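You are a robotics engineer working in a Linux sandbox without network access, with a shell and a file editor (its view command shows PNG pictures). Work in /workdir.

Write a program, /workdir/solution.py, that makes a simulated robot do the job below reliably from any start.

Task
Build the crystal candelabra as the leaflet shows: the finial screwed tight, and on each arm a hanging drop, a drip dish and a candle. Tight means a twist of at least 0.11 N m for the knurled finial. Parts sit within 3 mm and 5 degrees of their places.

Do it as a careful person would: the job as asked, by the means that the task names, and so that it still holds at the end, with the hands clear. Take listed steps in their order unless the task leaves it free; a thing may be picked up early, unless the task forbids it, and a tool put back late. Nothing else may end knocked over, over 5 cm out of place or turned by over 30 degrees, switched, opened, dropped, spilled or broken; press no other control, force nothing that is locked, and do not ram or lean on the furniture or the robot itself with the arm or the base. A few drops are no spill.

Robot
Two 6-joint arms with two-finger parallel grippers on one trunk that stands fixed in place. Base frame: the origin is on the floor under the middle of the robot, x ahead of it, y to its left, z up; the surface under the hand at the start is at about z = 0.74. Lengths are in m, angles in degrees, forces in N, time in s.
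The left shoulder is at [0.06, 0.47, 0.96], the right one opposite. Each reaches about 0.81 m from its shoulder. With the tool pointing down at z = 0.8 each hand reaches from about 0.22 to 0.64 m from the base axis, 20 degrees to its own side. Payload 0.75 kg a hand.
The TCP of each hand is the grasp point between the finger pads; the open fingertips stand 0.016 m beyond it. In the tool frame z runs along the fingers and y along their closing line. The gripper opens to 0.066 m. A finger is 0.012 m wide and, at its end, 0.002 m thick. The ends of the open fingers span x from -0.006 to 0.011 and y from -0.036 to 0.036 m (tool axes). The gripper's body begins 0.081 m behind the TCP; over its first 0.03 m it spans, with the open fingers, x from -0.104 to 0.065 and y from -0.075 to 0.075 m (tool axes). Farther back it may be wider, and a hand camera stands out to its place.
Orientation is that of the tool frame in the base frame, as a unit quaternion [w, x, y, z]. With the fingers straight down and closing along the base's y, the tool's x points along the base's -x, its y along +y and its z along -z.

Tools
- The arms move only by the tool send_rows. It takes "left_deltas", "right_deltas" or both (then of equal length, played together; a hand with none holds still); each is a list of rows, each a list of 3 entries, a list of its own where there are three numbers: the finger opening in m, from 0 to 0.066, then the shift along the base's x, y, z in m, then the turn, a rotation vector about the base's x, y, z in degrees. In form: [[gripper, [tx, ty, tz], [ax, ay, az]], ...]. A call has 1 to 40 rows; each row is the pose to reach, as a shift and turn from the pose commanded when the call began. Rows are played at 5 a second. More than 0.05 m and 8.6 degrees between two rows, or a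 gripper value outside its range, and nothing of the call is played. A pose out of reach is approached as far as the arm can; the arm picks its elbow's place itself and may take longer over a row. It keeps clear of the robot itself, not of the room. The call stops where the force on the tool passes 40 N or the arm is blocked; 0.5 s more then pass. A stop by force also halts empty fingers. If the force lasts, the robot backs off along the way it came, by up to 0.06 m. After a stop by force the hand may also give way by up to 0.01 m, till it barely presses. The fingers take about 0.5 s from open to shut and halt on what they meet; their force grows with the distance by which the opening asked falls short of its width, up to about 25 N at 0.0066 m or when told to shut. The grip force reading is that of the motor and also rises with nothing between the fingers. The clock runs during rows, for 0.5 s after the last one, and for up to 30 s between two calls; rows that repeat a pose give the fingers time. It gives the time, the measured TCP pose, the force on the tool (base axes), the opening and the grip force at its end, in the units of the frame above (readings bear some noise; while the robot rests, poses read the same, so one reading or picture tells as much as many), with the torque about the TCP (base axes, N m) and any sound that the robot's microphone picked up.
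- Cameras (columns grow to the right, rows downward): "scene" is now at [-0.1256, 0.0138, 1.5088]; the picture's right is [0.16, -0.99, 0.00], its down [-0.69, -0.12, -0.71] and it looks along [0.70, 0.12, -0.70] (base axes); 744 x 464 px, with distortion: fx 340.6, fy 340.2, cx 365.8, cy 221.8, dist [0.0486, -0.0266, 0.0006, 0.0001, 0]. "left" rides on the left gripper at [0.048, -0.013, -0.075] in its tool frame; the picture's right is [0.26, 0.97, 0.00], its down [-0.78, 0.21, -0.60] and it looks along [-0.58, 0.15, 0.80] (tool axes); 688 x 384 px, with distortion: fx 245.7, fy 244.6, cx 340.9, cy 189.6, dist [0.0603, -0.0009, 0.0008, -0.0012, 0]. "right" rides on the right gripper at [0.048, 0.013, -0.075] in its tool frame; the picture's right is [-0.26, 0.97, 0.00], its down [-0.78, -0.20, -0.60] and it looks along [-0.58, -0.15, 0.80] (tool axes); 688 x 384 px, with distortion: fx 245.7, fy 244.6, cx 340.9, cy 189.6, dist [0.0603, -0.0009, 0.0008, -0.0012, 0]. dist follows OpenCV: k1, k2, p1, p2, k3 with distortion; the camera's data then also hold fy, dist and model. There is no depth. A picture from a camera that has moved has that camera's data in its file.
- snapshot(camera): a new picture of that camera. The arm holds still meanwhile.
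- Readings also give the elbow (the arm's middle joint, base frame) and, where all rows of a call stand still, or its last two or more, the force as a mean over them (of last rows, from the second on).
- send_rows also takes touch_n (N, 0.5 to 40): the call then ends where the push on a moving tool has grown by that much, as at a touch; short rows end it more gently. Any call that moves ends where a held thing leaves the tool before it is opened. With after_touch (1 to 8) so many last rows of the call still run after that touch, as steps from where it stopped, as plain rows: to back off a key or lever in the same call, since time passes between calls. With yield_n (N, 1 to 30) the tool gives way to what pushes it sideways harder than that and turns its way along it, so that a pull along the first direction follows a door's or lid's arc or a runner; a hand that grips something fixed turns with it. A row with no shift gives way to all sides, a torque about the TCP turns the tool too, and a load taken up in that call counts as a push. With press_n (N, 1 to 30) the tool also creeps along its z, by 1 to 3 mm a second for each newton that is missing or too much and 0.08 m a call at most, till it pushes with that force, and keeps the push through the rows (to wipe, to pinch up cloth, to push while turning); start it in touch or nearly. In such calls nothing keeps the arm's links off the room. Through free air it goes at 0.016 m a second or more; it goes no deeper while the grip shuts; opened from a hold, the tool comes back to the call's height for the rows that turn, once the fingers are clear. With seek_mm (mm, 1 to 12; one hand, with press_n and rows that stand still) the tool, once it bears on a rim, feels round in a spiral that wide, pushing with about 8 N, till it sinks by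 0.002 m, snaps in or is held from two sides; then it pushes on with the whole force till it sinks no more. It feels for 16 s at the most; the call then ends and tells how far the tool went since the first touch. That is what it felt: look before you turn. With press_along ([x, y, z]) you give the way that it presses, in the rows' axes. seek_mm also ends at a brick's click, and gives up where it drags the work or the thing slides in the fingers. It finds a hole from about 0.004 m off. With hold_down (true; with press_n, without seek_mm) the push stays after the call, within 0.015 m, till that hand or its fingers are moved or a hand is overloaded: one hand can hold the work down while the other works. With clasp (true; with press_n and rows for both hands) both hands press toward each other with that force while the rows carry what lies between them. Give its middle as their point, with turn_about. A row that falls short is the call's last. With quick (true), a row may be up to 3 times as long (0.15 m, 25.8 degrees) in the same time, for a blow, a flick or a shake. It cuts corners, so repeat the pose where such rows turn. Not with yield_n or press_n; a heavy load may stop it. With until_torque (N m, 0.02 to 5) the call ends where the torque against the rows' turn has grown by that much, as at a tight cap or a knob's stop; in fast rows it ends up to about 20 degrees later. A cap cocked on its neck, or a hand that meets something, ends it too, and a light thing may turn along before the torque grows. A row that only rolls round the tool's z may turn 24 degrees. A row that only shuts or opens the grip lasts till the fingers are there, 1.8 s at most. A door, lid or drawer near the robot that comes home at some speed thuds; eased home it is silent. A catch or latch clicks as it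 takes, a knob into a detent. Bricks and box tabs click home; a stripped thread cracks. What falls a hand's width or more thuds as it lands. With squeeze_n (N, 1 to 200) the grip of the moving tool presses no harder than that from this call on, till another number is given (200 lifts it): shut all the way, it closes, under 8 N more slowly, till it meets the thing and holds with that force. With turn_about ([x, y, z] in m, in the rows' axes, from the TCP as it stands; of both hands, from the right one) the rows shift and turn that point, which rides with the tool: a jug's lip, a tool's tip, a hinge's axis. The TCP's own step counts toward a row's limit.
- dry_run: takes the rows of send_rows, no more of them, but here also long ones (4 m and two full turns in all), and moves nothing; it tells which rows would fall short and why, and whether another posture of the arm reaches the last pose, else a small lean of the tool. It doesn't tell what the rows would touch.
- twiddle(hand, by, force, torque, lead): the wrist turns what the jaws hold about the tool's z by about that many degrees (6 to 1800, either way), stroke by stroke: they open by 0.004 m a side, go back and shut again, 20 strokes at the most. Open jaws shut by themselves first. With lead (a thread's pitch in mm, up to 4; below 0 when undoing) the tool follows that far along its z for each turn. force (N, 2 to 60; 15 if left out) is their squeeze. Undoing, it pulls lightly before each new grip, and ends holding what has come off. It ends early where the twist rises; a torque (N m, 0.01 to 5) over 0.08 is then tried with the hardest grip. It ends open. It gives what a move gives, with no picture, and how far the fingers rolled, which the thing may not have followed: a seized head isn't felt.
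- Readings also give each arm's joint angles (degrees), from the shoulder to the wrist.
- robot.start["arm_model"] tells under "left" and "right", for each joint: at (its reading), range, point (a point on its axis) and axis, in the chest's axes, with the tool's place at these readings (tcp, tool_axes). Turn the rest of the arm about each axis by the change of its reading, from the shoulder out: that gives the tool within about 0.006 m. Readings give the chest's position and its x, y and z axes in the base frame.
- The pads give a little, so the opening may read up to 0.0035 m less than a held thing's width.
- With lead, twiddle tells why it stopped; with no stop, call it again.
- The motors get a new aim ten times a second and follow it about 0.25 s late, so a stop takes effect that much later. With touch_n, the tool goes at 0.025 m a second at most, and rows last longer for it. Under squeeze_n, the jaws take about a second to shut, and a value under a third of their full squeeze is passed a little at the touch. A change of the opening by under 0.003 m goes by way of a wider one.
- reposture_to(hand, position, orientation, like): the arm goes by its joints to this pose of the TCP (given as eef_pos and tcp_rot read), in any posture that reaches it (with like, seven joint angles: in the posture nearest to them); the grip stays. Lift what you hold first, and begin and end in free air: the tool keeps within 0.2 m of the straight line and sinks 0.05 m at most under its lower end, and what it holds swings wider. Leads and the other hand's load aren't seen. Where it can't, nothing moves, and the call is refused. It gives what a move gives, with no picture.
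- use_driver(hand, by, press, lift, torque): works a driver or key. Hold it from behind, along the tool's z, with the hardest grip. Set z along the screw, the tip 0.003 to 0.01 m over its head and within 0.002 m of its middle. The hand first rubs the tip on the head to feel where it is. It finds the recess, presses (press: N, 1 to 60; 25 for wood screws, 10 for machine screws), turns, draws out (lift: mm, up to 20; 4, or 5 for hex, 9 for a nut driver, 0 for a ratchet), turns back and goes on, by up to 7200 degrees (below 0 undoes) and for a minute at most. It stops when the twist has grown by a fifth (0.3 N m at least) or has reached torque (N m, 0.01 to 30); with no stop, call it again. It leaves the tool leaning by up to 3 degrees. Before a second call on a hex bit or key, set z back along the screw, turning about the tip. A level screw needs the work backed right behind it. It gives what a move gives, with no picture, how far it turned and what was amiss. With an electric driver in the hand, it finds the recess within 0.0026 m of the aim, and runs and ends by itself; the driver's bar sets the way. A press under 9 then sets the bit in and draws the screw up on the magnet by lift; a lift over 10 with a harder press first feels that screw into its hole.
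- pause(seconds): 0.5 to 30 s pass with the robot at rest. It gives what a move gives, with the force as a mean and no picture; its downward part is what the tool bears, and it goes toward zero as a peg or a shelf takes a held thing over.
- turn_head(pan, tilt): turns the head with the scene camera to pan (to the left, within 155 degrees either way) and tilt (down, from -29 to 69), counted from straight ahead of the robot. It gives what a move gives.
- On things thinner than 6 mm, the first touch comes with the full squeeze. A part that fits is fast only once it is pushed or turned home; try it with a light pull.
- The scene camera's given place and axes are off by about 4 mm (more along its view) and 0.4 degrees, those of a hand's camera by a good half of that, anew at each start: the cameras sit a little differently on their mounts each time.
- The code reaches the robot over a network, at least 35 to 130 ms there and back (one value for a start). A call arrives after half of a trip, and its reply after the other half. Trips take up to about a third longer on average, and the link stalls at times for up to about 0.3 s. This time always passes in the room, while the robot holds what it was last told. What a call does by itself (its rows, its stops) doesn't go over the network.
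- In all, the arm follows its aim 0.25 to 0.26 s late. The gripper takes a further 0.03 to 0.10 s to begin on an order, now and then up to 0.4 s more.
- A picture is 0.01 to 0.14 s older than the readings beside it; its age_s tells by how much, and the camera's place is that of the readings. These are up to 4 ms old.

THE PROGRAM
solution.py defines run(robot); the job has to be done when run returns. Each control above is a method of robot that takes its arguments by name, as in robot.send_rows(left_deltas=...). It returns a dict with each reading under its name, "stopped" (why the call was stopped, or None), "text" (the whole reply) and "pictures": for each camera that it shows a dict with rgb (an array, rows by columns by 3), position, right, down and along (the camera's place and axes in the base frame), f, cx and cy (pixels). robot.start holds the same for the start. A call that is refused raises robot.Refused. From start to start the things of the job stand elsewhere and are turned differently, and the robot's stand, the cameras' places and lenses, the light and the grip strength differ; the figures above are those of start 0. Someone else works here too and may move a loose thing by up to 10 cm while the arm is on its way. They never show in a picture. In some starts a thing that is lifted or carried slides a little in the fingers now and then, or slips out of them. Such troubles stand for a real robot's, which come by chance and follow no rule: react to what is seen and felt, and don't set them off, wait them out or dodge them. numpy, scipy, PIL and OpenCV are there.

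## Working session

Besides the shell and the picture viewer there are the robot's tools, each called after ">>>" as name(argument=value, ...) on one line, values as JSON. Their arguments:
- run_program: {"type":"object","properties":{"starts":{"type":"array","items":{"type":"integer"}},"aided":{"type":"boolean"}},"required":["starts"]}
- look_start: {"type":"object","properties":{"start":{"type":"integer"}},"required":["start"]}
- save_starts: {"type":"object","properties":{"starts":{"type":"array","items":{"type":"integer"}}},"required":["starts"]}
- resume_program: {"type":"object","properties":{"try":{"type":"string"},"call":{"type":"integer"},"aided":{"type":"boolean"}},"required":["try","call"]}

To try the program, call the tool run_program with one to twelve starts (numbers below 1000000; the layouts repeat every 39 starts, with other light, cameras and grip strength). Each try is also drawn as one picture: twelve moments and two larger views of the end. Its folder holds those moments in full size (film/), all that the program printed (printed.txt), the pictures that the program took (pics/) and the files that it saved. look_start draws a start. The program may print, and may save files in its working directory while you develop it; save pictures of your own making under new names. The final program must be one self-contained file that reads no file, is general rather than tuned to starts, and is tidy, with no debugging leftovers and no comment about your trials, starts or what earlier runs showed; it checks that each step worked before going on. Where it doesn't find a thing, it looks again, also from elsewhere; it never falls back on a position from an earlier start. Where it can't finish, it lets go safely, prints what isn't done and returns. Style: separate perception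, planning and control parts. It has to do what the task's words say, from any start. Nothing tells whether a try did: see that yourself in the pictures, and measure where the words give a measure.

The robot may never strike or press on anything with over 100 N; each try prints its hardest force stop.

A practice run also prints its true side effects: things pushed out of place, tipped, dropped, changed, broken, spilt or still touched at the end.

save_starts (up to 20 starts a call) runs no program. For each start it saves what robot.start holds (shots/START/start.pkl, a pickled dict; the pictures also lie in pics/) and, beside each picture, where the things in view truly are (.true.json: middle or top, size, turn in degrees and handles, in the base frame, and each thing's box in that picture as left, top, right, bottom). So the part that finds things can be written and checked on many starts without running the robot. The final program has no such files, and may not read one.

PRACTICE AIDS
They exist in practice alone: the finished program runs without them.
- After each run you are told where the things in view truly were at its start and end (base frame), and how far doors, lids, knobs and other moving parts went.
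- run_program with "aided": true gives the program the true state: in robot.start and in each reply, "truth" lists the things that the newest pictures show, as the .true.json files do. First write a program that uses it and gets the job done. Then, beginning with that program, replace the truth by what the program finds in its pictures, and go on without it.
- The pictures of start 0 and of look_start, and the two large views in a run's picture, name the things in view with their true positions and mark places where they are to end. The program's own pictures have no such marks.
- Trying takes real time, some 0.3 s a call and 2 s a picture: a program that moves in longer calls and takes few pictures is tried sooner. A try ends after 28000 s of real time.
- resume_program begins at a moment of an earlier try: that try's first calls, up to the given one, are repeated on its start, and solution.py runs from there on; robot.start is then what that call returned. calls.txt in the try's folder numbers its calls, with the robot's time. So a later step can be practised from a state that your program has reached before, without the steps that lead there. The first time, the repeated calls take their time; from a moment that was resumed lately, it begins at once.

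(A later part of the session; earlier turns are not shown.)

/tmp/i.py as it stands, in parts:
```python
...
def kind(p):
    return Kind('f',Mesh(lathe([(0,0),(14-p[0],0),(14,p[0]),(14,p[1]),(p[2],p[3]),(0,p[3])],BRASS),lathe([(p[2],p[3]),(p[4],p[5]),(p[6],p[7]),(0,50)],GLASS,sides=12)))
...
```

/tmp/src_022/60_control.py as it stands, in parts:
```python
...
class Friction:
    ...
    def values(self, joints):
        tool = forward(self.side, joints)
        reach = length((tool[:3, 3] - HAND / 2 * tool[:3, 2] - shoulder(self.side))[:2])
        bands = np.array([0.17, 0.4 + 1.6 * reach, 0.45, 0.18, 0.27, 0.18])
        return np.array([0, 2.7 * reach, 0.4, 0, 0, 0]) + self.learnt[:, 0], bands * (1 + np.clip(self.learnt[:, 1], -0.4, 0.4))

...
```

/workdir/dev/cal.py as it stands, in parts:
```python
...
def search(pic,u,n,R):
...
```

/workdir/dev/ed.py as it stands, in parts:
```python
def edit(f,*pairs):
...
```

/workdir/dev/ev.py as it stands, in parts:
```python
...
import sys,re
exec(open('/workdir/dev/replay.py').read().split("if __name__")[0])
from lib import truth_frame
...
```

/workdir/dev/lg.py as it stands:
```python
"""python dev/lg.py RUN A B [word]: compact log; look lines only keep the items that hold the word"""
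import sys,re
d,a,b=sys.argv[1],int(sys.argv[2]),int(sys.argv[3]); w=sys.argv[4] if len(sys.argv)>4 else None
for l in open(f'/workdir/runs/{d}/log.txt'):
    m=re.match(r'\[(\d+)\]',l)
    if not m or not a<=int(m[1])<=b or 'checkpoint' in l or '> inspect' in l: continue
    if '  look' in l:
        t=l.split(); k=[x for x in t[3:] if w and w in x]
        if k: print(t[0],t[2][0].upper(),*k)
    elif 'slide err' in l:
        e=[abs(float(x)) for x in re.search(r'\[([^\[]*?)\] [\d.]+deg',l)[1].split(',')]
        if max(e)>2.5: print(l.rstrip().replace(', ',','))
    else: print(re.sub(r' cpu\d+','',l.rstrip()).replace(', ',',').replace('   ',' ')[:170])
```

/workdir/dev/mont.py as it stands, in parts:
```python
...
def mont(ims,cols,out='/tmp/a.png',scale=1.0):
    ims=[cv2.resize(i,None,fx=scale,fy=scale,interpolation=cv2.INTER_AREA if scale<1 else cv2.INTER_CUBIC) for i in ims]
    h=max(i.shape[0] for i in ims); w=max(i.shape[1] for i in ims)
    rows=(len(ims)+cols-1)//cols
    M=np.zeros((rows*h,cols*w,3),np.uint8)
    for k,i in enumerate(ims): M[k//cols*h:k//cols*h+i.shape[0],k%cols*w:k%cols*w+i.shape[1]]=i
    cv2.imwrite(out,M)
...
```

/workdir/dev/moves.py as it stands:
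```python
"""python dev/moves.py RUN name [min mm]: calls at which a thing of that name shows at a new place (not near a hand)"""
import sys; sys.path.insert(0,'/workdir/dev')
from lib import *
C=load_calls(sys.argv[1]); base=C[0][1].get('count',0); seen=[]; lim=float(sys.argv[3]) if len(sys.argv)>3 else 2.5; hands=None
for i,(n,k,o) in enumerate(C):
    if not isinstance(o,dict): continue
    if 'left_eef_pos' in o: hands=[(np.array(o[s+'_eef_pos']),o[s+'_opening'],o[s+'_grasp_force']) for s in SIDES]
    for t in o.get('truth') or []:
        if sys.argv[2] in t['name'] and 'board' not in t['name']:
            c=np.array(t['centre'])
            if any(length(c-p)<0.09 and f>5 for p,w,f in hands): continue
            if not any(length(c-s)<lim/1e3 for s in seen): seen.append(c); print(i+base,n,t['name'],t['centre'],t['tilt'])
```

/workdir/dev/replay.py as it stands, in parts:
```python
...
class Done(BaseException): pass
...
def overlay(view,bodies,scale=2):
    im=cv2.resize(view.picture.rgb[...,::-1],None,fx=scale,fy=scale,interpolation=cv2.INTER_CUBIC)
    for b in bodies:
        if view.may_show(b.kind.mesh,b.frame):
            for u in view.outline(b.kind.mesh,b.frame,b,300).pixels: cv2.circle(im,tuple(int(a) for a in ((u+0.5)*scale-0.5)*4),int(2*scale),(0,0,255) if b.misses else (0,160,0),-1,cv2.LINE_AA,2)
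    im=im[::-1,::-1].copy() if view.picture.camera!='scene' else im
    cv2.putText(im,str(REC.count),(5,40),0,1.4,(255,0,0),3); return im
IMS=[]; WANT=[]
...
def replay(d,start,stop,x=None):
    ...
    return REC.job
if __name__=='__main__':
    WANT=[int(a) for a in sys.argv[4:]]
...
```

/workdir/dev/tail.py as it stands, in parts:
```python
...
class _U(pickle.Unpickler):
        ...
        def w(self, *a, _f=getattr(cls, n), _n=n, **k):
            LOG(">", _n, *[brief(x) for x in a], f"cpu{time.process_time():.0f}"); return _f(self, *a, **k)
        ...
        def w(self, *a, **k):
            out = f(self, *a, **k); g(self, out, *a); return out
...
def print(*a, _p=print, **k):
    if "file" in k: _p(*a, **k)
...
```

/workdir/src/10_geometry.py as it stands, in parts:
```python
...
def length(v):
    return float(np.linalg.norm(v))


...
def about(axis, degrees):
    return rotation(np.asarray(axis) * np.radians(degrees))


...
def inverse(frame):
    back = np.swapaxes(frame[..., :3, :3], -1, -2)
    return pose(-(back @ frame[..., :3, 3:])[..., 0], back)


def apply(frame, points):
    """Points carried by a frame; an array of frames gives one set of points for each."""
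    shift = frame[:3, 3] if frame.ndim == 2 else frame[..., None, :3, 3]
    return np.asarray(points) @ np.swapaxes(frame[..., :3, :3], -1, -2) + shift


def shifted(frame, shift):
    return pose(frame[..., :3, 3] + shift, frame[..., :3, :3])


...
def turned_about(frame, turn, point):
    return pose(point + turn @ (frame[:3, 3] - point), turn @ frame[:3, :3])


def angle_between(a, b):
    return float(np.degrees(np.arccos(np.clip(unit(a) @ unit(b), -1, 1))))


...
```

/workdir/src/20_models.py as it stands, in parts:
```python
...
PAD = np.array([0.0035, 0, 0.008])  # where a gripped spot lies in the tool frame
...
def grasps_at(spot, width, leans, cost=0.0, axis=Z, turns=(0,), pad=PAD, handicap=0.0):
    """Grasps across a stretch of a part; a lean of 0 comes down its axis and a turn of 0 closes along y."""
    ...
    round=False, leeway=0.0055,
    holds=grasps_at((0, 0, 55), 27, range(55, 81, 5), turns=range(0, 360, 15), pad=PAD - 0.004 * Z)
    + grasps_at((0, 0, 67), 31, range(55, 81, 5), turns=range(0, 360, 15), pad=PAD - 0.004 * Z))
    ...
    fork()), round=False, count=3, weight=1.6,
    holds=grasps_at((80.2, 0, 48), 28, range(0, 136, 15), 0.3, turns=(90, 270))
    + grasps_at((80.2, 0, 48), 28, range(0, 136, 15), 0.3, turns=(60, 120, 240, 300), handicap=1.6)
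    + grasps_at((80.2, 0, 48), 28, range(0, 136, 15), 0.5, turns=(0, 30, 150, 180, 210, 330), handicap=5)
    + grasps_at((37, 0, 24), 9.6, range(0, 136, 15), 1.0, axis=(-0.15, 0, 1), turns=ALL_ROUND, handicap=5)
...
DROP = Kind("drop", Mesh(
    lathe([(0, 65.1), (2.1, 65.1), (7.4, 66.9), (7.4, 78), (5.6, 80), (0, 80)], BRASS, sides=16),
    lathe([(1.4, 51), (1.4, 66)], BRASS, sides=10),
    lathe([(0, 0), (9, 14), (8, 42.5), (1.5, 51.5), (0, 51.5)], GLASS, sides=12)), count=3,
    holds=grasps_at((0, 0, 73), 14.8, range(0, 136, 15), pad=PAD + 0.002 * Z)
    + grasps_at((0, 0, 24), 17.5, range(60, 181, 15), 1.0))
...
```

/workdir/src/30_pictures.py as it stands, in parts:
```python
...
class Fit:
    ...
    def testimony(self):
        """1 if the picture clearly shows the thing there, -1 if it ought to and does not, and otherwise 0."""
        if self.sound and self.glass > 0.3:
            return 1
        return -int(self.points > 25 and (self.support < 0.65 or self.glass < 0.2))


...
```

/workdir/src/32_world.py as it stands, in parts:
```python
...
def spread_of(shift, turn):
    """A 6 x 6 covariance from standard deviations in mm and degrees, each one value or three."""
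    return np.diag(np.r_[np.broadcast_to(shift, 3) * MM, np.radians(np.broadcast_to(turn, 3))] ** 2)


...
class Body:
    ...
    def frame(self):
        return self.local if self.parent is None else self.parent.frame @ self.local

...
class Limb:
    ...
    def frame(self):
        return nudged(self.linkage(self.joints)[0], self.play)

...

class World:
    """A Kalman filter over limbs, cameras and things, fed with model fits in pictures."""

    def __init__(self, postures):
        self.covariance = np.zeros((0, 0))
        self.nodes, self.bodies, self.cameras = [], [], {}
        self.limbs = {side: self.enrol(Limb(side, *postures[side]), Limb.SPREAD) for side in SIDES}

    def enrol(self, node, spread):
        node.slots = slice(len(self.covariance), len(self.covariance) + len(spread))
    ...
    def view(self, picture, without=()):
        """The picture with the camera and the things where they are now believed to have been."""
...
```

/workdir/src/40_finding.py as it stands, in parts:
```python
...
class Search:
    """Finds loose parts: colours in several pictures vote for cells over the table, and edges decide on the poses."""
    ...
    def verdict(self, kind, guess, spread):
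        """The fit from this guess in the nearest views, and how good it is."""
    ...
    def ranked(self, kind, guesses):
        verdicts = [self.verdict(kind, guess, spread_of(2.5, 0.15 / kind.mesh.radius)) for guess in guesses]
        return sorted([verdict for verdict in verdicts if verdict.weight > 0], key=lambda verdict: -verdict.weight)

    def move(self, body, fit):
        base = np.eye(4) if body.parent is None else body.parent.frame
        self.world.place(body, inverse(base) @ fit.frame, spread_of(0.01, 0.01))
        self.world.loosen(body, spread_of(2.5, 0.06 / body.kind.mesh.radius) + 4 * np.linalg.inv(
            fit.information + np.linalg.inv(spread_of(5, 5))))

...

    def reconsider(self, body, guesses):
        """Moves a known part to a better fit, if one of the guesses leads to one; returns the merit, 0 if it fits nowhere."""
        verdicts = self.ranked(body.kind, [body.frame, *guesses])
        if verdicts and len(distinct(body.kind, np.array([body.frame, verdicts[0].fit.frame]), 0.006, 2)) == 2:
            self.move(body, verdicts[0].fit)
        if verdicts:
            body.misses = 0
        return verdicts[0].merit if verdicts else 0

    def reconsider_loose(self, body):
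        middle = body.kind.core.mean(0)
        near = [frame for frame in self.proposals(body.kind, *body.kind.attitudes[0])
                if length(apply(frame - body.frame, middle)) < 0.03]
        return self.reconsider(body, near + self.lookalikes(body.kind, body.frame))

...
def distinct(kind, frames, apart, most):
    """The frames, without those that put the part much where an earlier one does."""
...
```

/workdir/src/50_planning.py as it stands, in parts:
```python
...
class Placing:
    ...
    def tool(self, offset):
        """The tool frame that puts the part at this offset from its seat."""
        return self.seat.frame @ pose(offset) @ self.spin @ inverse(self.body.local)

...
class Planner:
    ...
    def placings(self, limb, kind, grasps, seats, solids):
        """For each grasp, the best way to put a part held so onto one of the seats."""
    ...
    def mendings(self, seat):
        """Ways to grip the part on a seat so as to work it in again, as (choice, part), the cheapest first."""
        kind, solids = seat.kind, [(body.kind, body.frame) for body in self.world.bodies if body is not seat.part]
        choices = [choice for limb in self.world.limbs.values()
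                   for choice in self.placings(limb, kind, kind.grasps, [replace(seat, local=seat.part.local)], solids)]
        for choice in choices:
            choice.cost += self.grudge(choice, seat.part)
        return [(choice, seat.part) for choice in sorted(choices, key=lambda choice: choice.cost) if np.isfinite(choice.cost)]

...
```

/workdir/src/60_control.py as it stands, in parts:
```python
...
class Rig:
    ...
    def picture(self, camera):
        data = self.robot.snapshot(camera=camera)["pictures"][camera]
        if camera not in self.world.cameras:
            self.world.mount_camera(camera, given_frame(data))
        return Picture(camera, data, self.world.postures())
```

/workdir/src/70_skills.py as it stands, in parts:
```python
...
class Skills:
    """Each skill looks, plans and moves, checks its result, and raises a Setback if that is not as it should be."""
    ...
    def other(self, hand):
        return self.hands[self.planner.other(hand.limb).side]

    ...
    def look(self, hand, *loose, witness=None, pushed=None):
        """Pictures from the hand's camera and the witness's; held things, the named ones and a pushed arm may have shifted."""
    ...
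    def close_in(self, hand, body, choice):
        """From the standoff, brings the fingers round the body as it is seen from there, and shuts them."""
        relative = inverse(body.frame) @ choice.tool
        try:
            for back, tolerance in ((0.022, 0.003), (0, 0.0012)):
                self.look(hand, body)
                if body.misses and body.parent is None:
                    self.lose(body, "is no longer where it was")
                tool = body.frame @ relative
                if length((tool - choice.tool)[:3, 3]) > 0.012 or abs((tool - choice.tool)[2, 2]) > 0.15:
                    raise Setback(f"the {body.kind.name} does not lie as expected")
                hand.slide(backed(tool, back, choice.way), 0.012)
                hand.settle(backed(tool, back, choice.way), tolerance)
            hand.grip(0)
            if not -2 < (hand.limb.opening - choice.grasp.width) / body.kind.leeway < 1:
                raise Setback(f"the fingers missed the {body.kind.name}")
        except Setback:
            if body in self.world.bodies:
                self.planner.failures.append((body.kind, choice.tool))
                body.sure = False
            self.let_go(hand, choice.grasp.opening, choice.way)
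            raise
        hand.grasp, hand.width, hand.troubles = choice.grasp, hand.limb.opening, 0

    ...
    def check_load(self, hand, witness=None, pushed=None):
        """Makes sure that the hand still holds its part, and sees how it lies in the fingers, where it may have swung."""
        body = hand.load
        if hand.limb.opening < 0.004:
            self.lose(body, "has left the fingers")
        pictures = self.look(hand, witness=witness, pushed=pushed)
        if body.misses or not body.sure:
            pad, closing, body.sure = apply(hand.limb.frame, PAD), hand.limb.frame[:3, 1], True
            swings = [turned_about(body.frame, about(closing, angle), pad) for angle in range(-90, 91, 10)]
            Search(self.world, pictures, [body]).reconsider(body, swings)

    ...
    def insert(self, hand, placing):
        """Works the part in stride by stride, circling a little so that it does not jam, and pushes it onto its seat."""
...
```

```bash
cd /workdir && export OMP_NUM_THREADS=1 OPENBLAS_NUM_THREADS=1; python dev/wt.py 024_start81 ARM 330 375 | cut -c1-120; python dev/lg.py 024_start88 255 312 arm1 | cut -c1-150; python dev/moves.py 024_start88 arm
```

```text
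[332] > put right <right c4.9 w28 h1.6 lean74 tool74 at[0.53, 0.121, 0.913]> cpu74
[337] arm19  offset [-0.0,0.7,37.6] depth -17.8 tilt [0.3,-0.2,-0.1] | true [-2, 0, 37] 0
[340] arm19  offset [-2.8,0.0,20.8] depth -1.0 tilt [-0.4,0.0,-0.1] | true [-4, 0, 20] 1
[345] arm19  offset [-4.1,7.2,19.1] depth 0.7 tilt [6.8,0.8,1.1] | true [-3, -1, 18] 9
[349] arm19  offset [-2.1,0.6,27.2] depth -7.4 tilt [0.5,0.2,-0.4] | true [-2, -4, 27] 4
[354] arm19  offset [0.3,-4.7,17.5] depth 2.3 tilt [1.3,-1.6,0.9] | true [-1, -8, 19] 3
[358] arm19  offset [-0.6,0.4,27.6] depth -7.8 tilt [0.4,0.2,-0.2] | true [0, -4, 27] 3
[362] arm19  offset [2.0,-0.2,17.1] depth 2.7 tilt [0.4,-1.9,0.3] | true [1, -4, 20] 2
[365] arm19  offset [-1.3,1.5,18.3] depth 1.5 tilt [1.5,0.6,0.6] | true [0, -3, 17] 4
[368] arm19  offset [-0.4,2.2,17.6] depth 2.2 tilt [2.7,-0.3,0.7] | true [0, -3, 18] 5
[371] arm19  offset [-2.4,8.0,18.0] depth 1.8 tilt [7.1,0.7,0.2] | true [-1, -2, 17] 10
[371] SETBACK the arm sticks on its way in
[255] L arm12:80 arm11:84(0.4,1)
[255] R arm12:69 arm11:83(0.4,0)
[255] WATCH arm11  offset [0.9,0.1,-0.9] depth 20.7 tilt [-0.2,-1.0,0.1]
[255] > leave left arm11
[257] grip 46.4 -> 46.4 0.2
[260] L arm12:85 arm11:91
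[260] R arm12:68 arm11:81
[260] seated? arm11 [0.4,-0.0,0.0] lean 0.3 misses 0 True
[260] > take ['arm19'] 
[263] > close_in left arm19 <left c9.1 w12 h1 lean75 tool1 at[0.498,0.347,0.775]>
[264] L arm19:86
[266] L arm19:80
[268] grip 0.0 -> 13.3 27.9
[270] L arm19:74(0.7,1)
[270] > pass_on left <right c5.5 w28 h5 lean120 tool74 at[0.393,-0.094,0.94]> 
[273] L arm19:77(0.2,0)
[274] > close_in right arm19 <right c5.5 w28 h5 lean120 tool73 at[0.39,-0.094,0.942]>
[275] R arm11:73(1.2,0) arm12:87 arm19:83(0.4,1)
[277] R arm12:85 arm11:71 arm19:88(0.4,1)
[280] grip 0.0 -> 32.1 27.5
[280] SETBACK the fingers missed the arm
[282] grip 46.0 -> 46.2 0.1
[283] > pass_on left <right c5.2 w28 h5 lean120 tool74 at[0.386,-0.096,0.939]> 
[286] L arm19:78(1.4,1)
[288] > close_in right arm19 <right c5.2 w28 h5 lean120 tool74 at[0.387,-0.097,0.937]>
[289] R arm11:78 arm12:84 arm19:79(0.2,1)
[291] R arm11:76 arm12:80 arm19:82(0.9,0)
[294] grip 0.0 -> 33.1 27.8
[294] SETBACK the fingers missed the arm
[296] grip 46.0 -> 46.4 0.0
[297] > set_down left <rest c7.5 at[0.483,0.334,0.783]>
[302] L arm19:80(0.9,1)
[305] grip 31.3 -> 31.1 0.0
[307] L arm12:92 arm11:89 arm19:84(3.9,9)
[307] > examine arm19
[309] L arm12:100 arm11:92 arm19:92
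[311] L arm19:97
0 start scroll arm [0.345, 0.301, 0.804] 3
0 start scroll arm [0.463, 0.402, 0.769] 75
0 start scroll arm [0.544, 0.317, 0.804] 3
224 send_rows scroll arm [0.303, 0.115, 0.876] 2
257 send_rows scroll arm [0.408, -0.006, 0.876] 2
305 send_rows scroll arm [0.536, 0.296, 0.77] 82
370 send_rows scroll arm [0.46, 0.146, 0.876] 2
```

```bash
cd /workdir && export OMP_NUM_THREADS=1 OPENBLAS_NUM_THREADS=1; python dev/lg.py 024_start96 585 650 stan | cut -c1-150; python dev/moves.py 024_start96 stand 1
```

```text
[586] grip 45.0 -> 45.7 0.1
[590] S stan10:89(6.1,0)
[590] S stan10:90(4.5,0)
[590] stand at [481.8,-74.5] goal [481.8,-74.5]
[590] FREEING ['dish21'] [481.8,-74.5] goal [411.8,-74.5]
[590] > slide_stand stan10  
[592] > close_in right stan10 <right c3.0 w27 h0.0 lean55 tool55 at[0.477,-0.073,0.795]>
[593] R stan10:81
[595] R stan10:87
[599] grip 0.0 -> 36.9 22.9
[599] SETBACK the fingers missed the stand
[601] grip 45.0 -> 45.2 0.2
[602] > slide_stand stan10  
[603] > close_in right stan10 <right c4.5 w27 h0.0 lean55 tool55 at[0.477,-0.073,0.795]>
[604] R stan10:74
[606] R stan10:83
[610] grip 0.0 -> 36.6 23.1
[610] SETBACK the fingers missed the stand
[612] grip 45.0 -> 45.5 0.1
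[613] > slide_stand stan10  
[615] > close_in right stan10 <right c5.2 w27 h0.0 lean65 tool65 at[0.482,-0.077,0.8]>
[616] R stan10:76(1.8,1)
[618] R stan10:71
[622] grip 0.0 -> 28.0 23.7
[623] haul [-12.5  -0.7 6.5] lag [-21.7,15.9,14.7] at [462.3,-82.8,798.6] F [29.7,6.5,-11.7] open 26.6
[624] haul [-11.3  -0.  6.5] lag [-16.6,11.8,14.8] at [438.5,-82.3,798.5] F [28.5,6.0,-12.5] open 26.3
[625] haul [-9.3 -0.2  6.5] lag [-17.0,11.0,14.5] at [419.2,-83.7,798.5] F [27.7,6.1,-10.8] open 26.3
[628] grip 45.0 -> 45.3 0.0
[629]   slide err [0.2,-0.3,-2.8] 0.1deg F [0.3,-0.7,-2.2]
[631] S stan10:80(3.6,0)
[631] S stan10:79(3.4,0)
[631] stand at [418.8,-77.7] goal [418.8,-77.7]
[631] > take ['dish21'] 
[632] > close_in left dish21 <left c2.8 w54 h0.0 lean45 tool45 at[0.465,0.061,0.758]>
[633] L stan10:85(1.2,0)
[635] L stan10:82
[639] grip 0.0 -> 54.4 23.9
[641] L stan10:82(1.1,0)
[641] > put left <left c0.3 w54 h0.0 lean46 tool48 at[0.407,0.032,0.909]>
[642] witness 165 dist 0.17 way 71 own 123
[645] L stan10:91
[645] WATCH dish21  offset [0.0,0.1,41.6] depth -15.7 tilt [0.3,0.7,0.0]
[648] L stan10:96
[648] WATCH dish21  offset [1.2,-0.0,31.2] depth -5.3 tilt [0.3,0.1,0.0]
[649] press err [0.4,1.8,-2.7] 0.4deg F [-8.4,4.6,-0.5]
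0 start candelabra stand [0.414, -0.077, 0.857] 0
570 send_rows candelabra stand [0.48, -0.075, 0.857] 0
586 send_rows candelabra stand [0.478, -0.075, 0.857] 0
628 send_rows candelabra stand [0.415, -0.079, 0.857] 0
```

```bash
cd /workdir && cat > dev/gs.py <<'EOF'
"""python dev/gs.py prefix..: openings reached by each kind of grasp"""
import sys,re,glob,collections
R=collections.defaultdict(list)
for pre in sys.argv[1:]:
  for f in glob.glob(f'/workdir/runs/{pre}*/log.txt'):
    cur=None
    for l in open(f):
        m=re.search(r'> close_in \w+ ([a-z]+)\d+ <\w+ c[\d.]+ w(\d+) h([\d.]+) lean(\d+)',l)
        if m: cur=(m[1],int(m[2]),int(m[4]))
        m=re.search(r'grip 0.0 -> ([\d.]+)',l)
        if m and cur: R[cur].append(float(m[1])); cur=None
for k in sorted({k[:2] for k in R}):
    print(*k,' | '.join(f"{l}: n{len(v)} {min(v):.0f}-{max(v):.0f}" for (a,b,l),v in sorted(R.items()) if (a,b)==k))
EOF
python dev/gs.py 022 023 024; grep -n "^FINGER" -A12 src/20_models.py | cut -c1-170; grep -n "^PAD\|^SPARE\|^STANDOFF\|^LIFT" src/*.py
```

```text
arm 10 45: n4 9-10 | 75: n2 9-9 | 90: n2 9-9 | 105: n1 9-9 | 134: n2 9-10
arm 12 60: n1 14-14 | 75: n3 13-14 | 90: n4 13-14 | 105: n1 13-13 | 120: n1 13-13 | 135: n7 0-14
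arm 28 0: n8 27-29 | 15: n27 28-29 | 30: n54 28-29 | 45: n5 28-29 | 60: n5 28-28 | 75: n15 28-29 | 90: n7 28-29 | 120: n2 32-33
cand 19 0: n1 17-17 | 15: n10 17-18 | 30: n2 17-18 | 75: n4 17-18
cand 20 30: n47 18-19 | 45: n10 18-19 | 60: n5 18-18 | 75: n15 18-19
cand 21 75: n1 19-19
colu 33 0: n2 33-34 | 15: n25 32-34 | 30: n3 32-33 | 45: n1 33-33 | 60: n1 33-33 | 75: n1 34-34 | 90: n1 33-33 | 105: n3 33-34
dish 54 0: n27 6-55 | 15: n28 6-55 | 30: n20 53-55 | 45: n19 53-55 | 60: n2 55-55 | 90: n16 53-55 | 150: n1 54-54 | 165: n2 54-55
drop 15 0: n16 13-14 | 15: n29 13-19 | 30: n41 13-14 | 45: n15 14-21 | 60: n10 13-14 | 75: n1 19-19 | 90: n4 14-17 | 105: n1 14-14 | 120: n1 14-14 | 135: n1 14-14
drop 18 60: n9 16-18 | 75: n30 16-18 | 90: n2 16-17 | 120: n1 17-17 | 150: n1 17-17
fini 27 30: n2 26-26 | 45: n1 25-25
fini 28 0: n16 26-28 | 15: n10 26-28 | 30: n5 35-42 | 75: n1 27-27 | 90: n7 27-28 | 105: n4 27-27
stan 27 55: n4 23-37 | 60: n13 25-32 | 65: n14 25-28 | 70: n3 27-28
stan 31 75: n1 31-31
266:FINGER_TIP = 0.0143
267-PLATFORM_EDGE, PLATFORM_TOP = 0.18, 0.845  # the plate that carries the arms
268-STIFFNESS = np.array([155, 320, 230, 80, 50, 15])  # of the joints, in N m per radian
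269-PAD_STIFFNESS = 11  # of a gripped part against twisting, in N m per radian
270-HAND_GAP = 0.005  # the least room between two hands that hold the same part
271-
272-
273-def shoulder(side):
274-    return np.array([0.06, 0.47 if side == "left" else -0.47, 0.96])
275-
276-
277-def handedness(side):
278-    return -1 if side == "left" else 1
--
362:FINGER = finger_spheres()
363-HOUSING = MM * np.array([(x, y, -94, 25) for x in (-11, 11) for y in (-56, -28, 0, 28, 56)]
364-                        + [(48, -10, -86, 20), (48, 10, -86, 20), (-48, 0, -122, 25), (-87, 0, -117, 37),
365-                           (0, 0, -135, 36), (0, 0, -168, 36), (0, 0, -200, 38)])
366-
367-
368-def hand_spheres(opening):
369-    """Spheres (x, y, z, radius) that cover the gripper, in the tool frame; the fingers' come first."""
370-    finger = FINGER + [0, opening / 2, 0, 0]
371-    return np.r_[finger, finger * [1, -1, 1, 1], HOUSING]
372-
373-
374-def working_hand(width):
src/20_models.py:12:PAD = np.array([0.0035, 0, 0.008])  # where a gripped spot lies in the tool frame
src/20_models.py:14:SPARE = 0.018  # by how much the fingers open beyond the width of a part
src/20_models.py:269:PAD_STIFFNESS = 11  # of a gripped part against twisting, in N m per radian
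src/50_planning.py:7:STANDOFF = 0.06  # how far behind a grasp the hand waits and looks
src/50_planning.py:8:LIFT = 0.05
```

```bash
cd /workdir && python - <<'EOF'
import sys; sys.path.insert(0,'dev')
from ed import edit
edit('src/40_finding.py',
(('''    def reconsider(self, body, guesses):''','''    def reconsider_loose'''),
'''    def reconsider(self, body, guesses, margin=0.0):
        """Moves a known part to a better fit, if one of the guesses leads to one whose merit is higher by the margin.
        Returns the best merit, 0 if the part fits nowhere."""
        verdicts = self.ranked(body.kind, [body.frame, *guesses])
        if not verdicts:
            return 0
        best, body.misses = verdicts[0], 0
        clear = not margin or best.merit > max(self.verdict(body.kind, body.frame, spread_of(1, 1)).merit, 0.4) + margin
        if clear and len(distinct(body.kind, np.array([body.frame, best.fit.frame]), 0.006, 2)) == 2:
            self.move(body, best.fit)
        return best.merit

'''))
edit('src/70_skills.py',
('''        if body.misses or not body.sure:
''','''        if body.misses or not body.sure or disputed(body, pictures):
'''),
('.reconsider(body, swings)','.reconsider(body, swings, 0.1)'),
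('''                self.look(hand, body)
                if body.misses and body.parent is None:
''','''                if disputed(body, self.look(hand, body)) and isinstance(body.parent, Limb):
                    self.check_load(self.other(hand), hand)
                if body.misses and body.parent is None:
'''),
('''                if length((tool - choice.tool)[:3, 3]) > 0.012 or abs((tool - choice.tool)[2, 2]) > 0.15:
''','''                if length((tool - choice.tool)[:3, 3]) > 0.012 or angle_between(tool[:3, 2], choice.tool[:3, 2]) > 14:
'''))
edit('src/32_world.py',
('''class World:
''','''def disputed(body, pictures):
    return any(picture.testimony.get(body) == -1 for picture in pictures)


class World:
'''))
edit('src/50_planning.py',
('''        choices = [choice for limb in self.world.limbs.values()
                   for choice in self.placings(limb, kind, kind.grasps, [replace(seat, local=seat.part.local)], solids)]
''','''        place = replace(seat, local=shifted(seat.part.local, 0.003 * Z * (kind is DROP)))  # the fingertips must clear the fork
        choices = [choice for limb in self.world.limbs.values() for choice in self.placings(limb, kind, kind.grasps, [place], solids)]
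'''))
edit('src/20_models.py',
('grasps_at((80.2, 0, 48), 28, range(0, 136, 15), 0.3, turns=(90, 270))','grasps_at((80.2, 0, 48), 28, range(0, 106, 15), 0.3, turns=(90, 270))'),
('grasps_at((80.2, 0, 48), 28, range(0, 136, 15), 0.3, turns=(60','grasps_at((80.2, 0, 48), 28, range(0, 106, 15), 0.3, turns=(60'),
('grasps_at((80.2, 0, 48), 28, range(0, 136, 15), 0.5, turns=(0','grasps_at((80.2, 0, 48), 28, range(0, 106, 15), 0.5, turns=(0'),
('holds=grasps_at((0, 0, 55), 27, range(55, 81, 5),','holds=grasps_at((0, 0, 55), 27, range(60, 81, 5),'))
EOF
export OMP_NUM_THREADS=1 OPENBLAS_NUM_THREADS=1; python dev/replay.py 024_start79 543 548 | cut -c1-150 | tail -4; python dev/replay.py 024_start79 556 566 | grep -v "  look" | cut -c1-170; python dev/replay.py 024_start93 839 849 | grep -v "  look" | cut -c1-170; cat dev/dry.py | head -70
```

```text
[543] > pass_on right <left c3.1 w54 h0.0 lean90 tool28 at[0.357, 0.002, 0.937]>  cpu2
[547]   look right AB9:73 arm19:94 drop14:85g99(1.5,0) !dish22:41/c99/s0/n212 !dish22:41/c99/s0/n213
[547]   reconsider dish22 0.42582132703071435 ['w0.12 m0.43 tilt106', 'w0.12 m0.43 tilt106', 'w0.02 m0.40 tilt108']
[548] > close_in left dish22 <left c3.1 w54 h0.0 lean90 tool28 at[0.357, 0.004, 0.939]> cpu4
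[556] > put right <right c1.8 w54 h0.0 lean96 tool97 at[0.48, 0.046, 0.909]> cpu1
[559]   witness 114 dist 0.28 way 74 own 107
[562]   found dish22 [0.491, 0.051, 0.945] tilt75 s0.64 c0.96 g1.00 n274
[562]   reconsider dish22 0.5164893106771518 ['w0.63 m0.52 tilt75', 'w0.61 m0.51 tilt76', 'w0.60 m0.51 tilt76', 'w0.41 m0.48 tilt75', 'w0.36 m0.47 tilt76']
[562]   WATCH dish22  offset [-4.7, 8.3, 52.9] depth -27.0 tilt [65.2, 35.6, 0.0]
[562] SETBACK the right arm cannot reach along the line
[563]   slide err [-0.8, 0.1, -5.0] 1.9deg F [0.6, 1.2, -1.6]
[565]   reconsider dish22 0.5127588251126763 ['w0.59 m0.51 tilt78', 'w0.59 m0.51 tilt78', 'w0.59 m0.51 tilt78', 'w0.56 m0.51 tilt78', 'w0.46 m0.49 tilt77', 'w0.20 m0.44 t
[565] > pass_on right <left c2.9 w54 h0.0 lean90 tool102 at[0.441, 0.005, 1.019]>  cpu8
[839] > put left <left c1.4 w19 h0.0 lean19 tool18 at[0.4, 0.229, 0.996]> cpu1
[842]   witness 88 dist 0.28 way 83 own 92
[845]   WATCH cand17  offset [7.0, 2.2, 37.6] depth -15.0 tilt [-1.3, -4.4, 0.0]
[846]   slide err [-0.3, -0.9, 1.9] 0.4deg F [2.4, -1.4, 1.5]
[848]   reconsider cand17 0 []
[848]   WATCH cand17  offset [7.1, 0.1, 29.0] depth -6.4 tilt [-0.3, -4.1, 0.0]
[849]   slide err [0.7, -0.9, 1.5] 0.1deg F [1.0, 0.0, -2.5]
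"""python dev/dry.py S1 S2 ... [-v]: kinematic smoke test (perfect perception, no physics) of the whole job"""
import sys; sys.path.insert(0,'/workdir/dev')
OFFLINE=True
from lib import all_truth,truth_frame as _tf,NAMES as _N
import glob,json
for _f in sorted(glob.glob('/workdir/src/[0-9]*.py'))+['/workdir/dev/tail.py']: exec(compile(open(_f).read(),_f,'exec'))
VERB='-v' in sys.argv
EV=[]
_L=LOG
def LOG(*a):
    if a[0] in ('>','SETBACK','  witness','  witness NONE','  no route'): EV.append(a)
    if VERB: _L(*a)
KN={k.name:k for k in (STAND,ARM_BOARD,CANDLE_BOARD)+PARTS}
def lead(side,joints,directions,weight): return directions*np.full(6,1e-4)
class R:
    count=0; last={}; truth={}
def _init(rig,robot):
    rig.world=World({k:(parked(k),0.066) for k in SIDES}); rig.hands={}
    for side in SIDES:
        h=Hand.__new__(Hand); h.rig,h.side,h.limb=rig,side,rig.world.limbs[side]
        h.command,h.opening,h.grasp,h.width,h.troubles=h.limb.joints,WIDE_OPEN,None,0.0,0
        rig.hands[side]=h
        rig.world.mount_camera(side,pose((0.048,0.013*handedness(side),-0.075),np.array([[-0.26*handedness(side),0.97,0],[-0.78,-0.2*handedness(side),-0.6],[-0.58,-0.15*handedness(side),0.8]]).T))
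Rig.__init__=_init
ROWS=[0]
def _play(h,commands,**o):
    REC.count+=1+len(commands)//41; ROWS[0]+=len(commands)
    F=forward(h.side,np.array([h.command]+list(commands)))
    for a,b in zip(F,F[1:]):
        d=difference(b,a); assert length(d[:3])<0.05 and np.degrees(length(d[3:]))<8.6,('row',d)
    h.command=h.limb.joints=commands[-1]
    if h.opening>0: h.limb.opening=h.opening
    elif h.limb.opening>WIDTH[0] and h.rig.world and not getattr(h,'shut',0): h.limb.opening=WIDTH[0]-0.001
    h.shut=h.opening==0
    if o.get('until_torque') and h.rig.world.all(FINIAL)[0].local[2,3]<0.2243: return 'torque'
Hand.play=_play
WIDTH=[0.02]
_ci=Skills.close_in
def ci(s,hand,body,choice):
    WIDTH[0]=choice.grasp.width; _ci(s,hand,body,choice)
Skills.close_in=ci
def _press(h,tools,point,forces,_p=Hand.press):
    _p(h,tools,point,forces)
    entering=len(tools)==37 and abs(unit(forces[-1])[2])>0.5
    h.command=h.limb.joints=h.limb.joints_for(shifted(tools[-1],unit(forces[-1])*0.0025*entering))[0]
Hand.press=_press
Hand.haul=lambda h,tool,force:h.play(between(h.side,h.command,h.limb.joints_for(tool)[0],0.007)) is not None
def _pic(rig,c): REC.count+=1
Rig.picture=_pic
class Pic: pass
def _obs(w,p,s={}):
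    q=Pic(); q.testimony={b:1 for b in w.bodies}; return [q]*len(p)
World.observe=_obs
class Search:
    def __init__(s,*a): pass
    def reconsider_loose(s,b): return 1
Skills.find_turn=lambda s,stand,p:(s.cover(),setattr(stand,'misses',0))
def prepare(job,s):
    w=job.world
    for t in all_truth(s):
        if t['name'] in _N:
            k,F=_tf(t); w.add(KN[k.name],F,spread_of(1,1))
    up=[b for b in w.all(ARM) if angle_between(b.frame[:3,2],Z)<8 and b.frame[2,3]>0.78]
    if not w.all(ARM_BOARD):
        d=pickle.load(open(f'/workdir/shots/{s}/start.pkl','rb'))['pictures']['scene']
        B=find_boards(View(Picture('scene',d,{}),given_frame(d)))
        if B: w.add(ARM_BOARD,max([f for k,f in B],key=lambda f:f[1,3]),spread_of(1,1))
    if not w.all(CANDLE_BOARD):
        c,d=w.all(CANDLE),w.all(DROP); yv=np.mean([b.middle for b in c],0)-np.mean([b.middle for b in d],0)
        R=about(Z,heading(yv)-90); p=np.mean([b.middle for b in c],0)-0.1*R[:,1]; w.add(CANDLE_BOARD,pose((p[0],p[1],TABLE),R),spread_of(1,1))
```

```bash
cd /workdir && cat > /tmp/c4.py <<'EOF'
import sys
exec(open('/workdir/dev/replay.py').read().split("if __name__")[0])
say=lambda *a:sys.stdout.write(' '.join(map(str,a))+'\n')
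LOG=lambda *a:None
def cl(self,hand,witness=None,pushed=None):
    body=hand.load; pics=self.look(hand,witness=witness)
    say('local',(body.local[:3,3]*1e3).round(),body.local[:3,2].round(2).tolist(),'nominal',(inverse(hand.grasp.frame)[:3,3]*1e3).round(),inverse(hand.grasp.frame)[:3,2].round(2).tolist(), [p.testimony.get(body) for p in pics])
    pad,closing=apply(hand.limb.frame,PAD),hand.limb.frame[:3,1]
    for name,F in (('now',body.frame),('nominal',hand.limb.frame@inverse(hand.grasp.frame))):
        for P in (pics,pics[:1]):
            S=Search(self.world,P,[body])
            say(name,len(P),[(a,round(S.verdict(body.kind,turned_about(F,about(closing,a),pad),spread_of(2.5,0.15/body.kind.mesh.radius)).merit,2).item()) for a in range(-30,31,10)])
    IMS.extend(overlay(self.world.view(p),self.world.bodies) for p in pics)
    raise Done()
Skills.check_load=cl
replay('024_start93',839,849); mont(IMS,2,scale=0.55)
EOF
export OMP_NUM_THREADS=1 OPENBLAS_NUM_THREADS=1; python /tmp/c4.py
```

```text
local [-19. -18.  99.] [0.22, 0.16, -0.96] nominal [-21.  -0. 100.] [0.26, 0.0, -0.97] [1, 0]
now 2 [(-30, 0.16), (-20, 0.26), (-10, 0.27), (0, 0.32), (10, 0.57), (20, 0.57), (30, 0.35)]
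now 1 [(-30, 0.2), (-20, 0.46), (-10, 0.46), (0, 0.49), (10, 0.51), (20, 0.21), (30, 0.24)]
nominal 2 [(-30, 0.34), (-20, 0.4), (-10, 0.67), (0, 0.73), (10, 0.72), (20, 0.31), (30, 0.23)]
nominal 1 [(-30, 0.18), (-20, 0.53), (-10, 0.53), (0, 0.68), (10, 0.68), (20, 0.41), (30, 0.21)]
```

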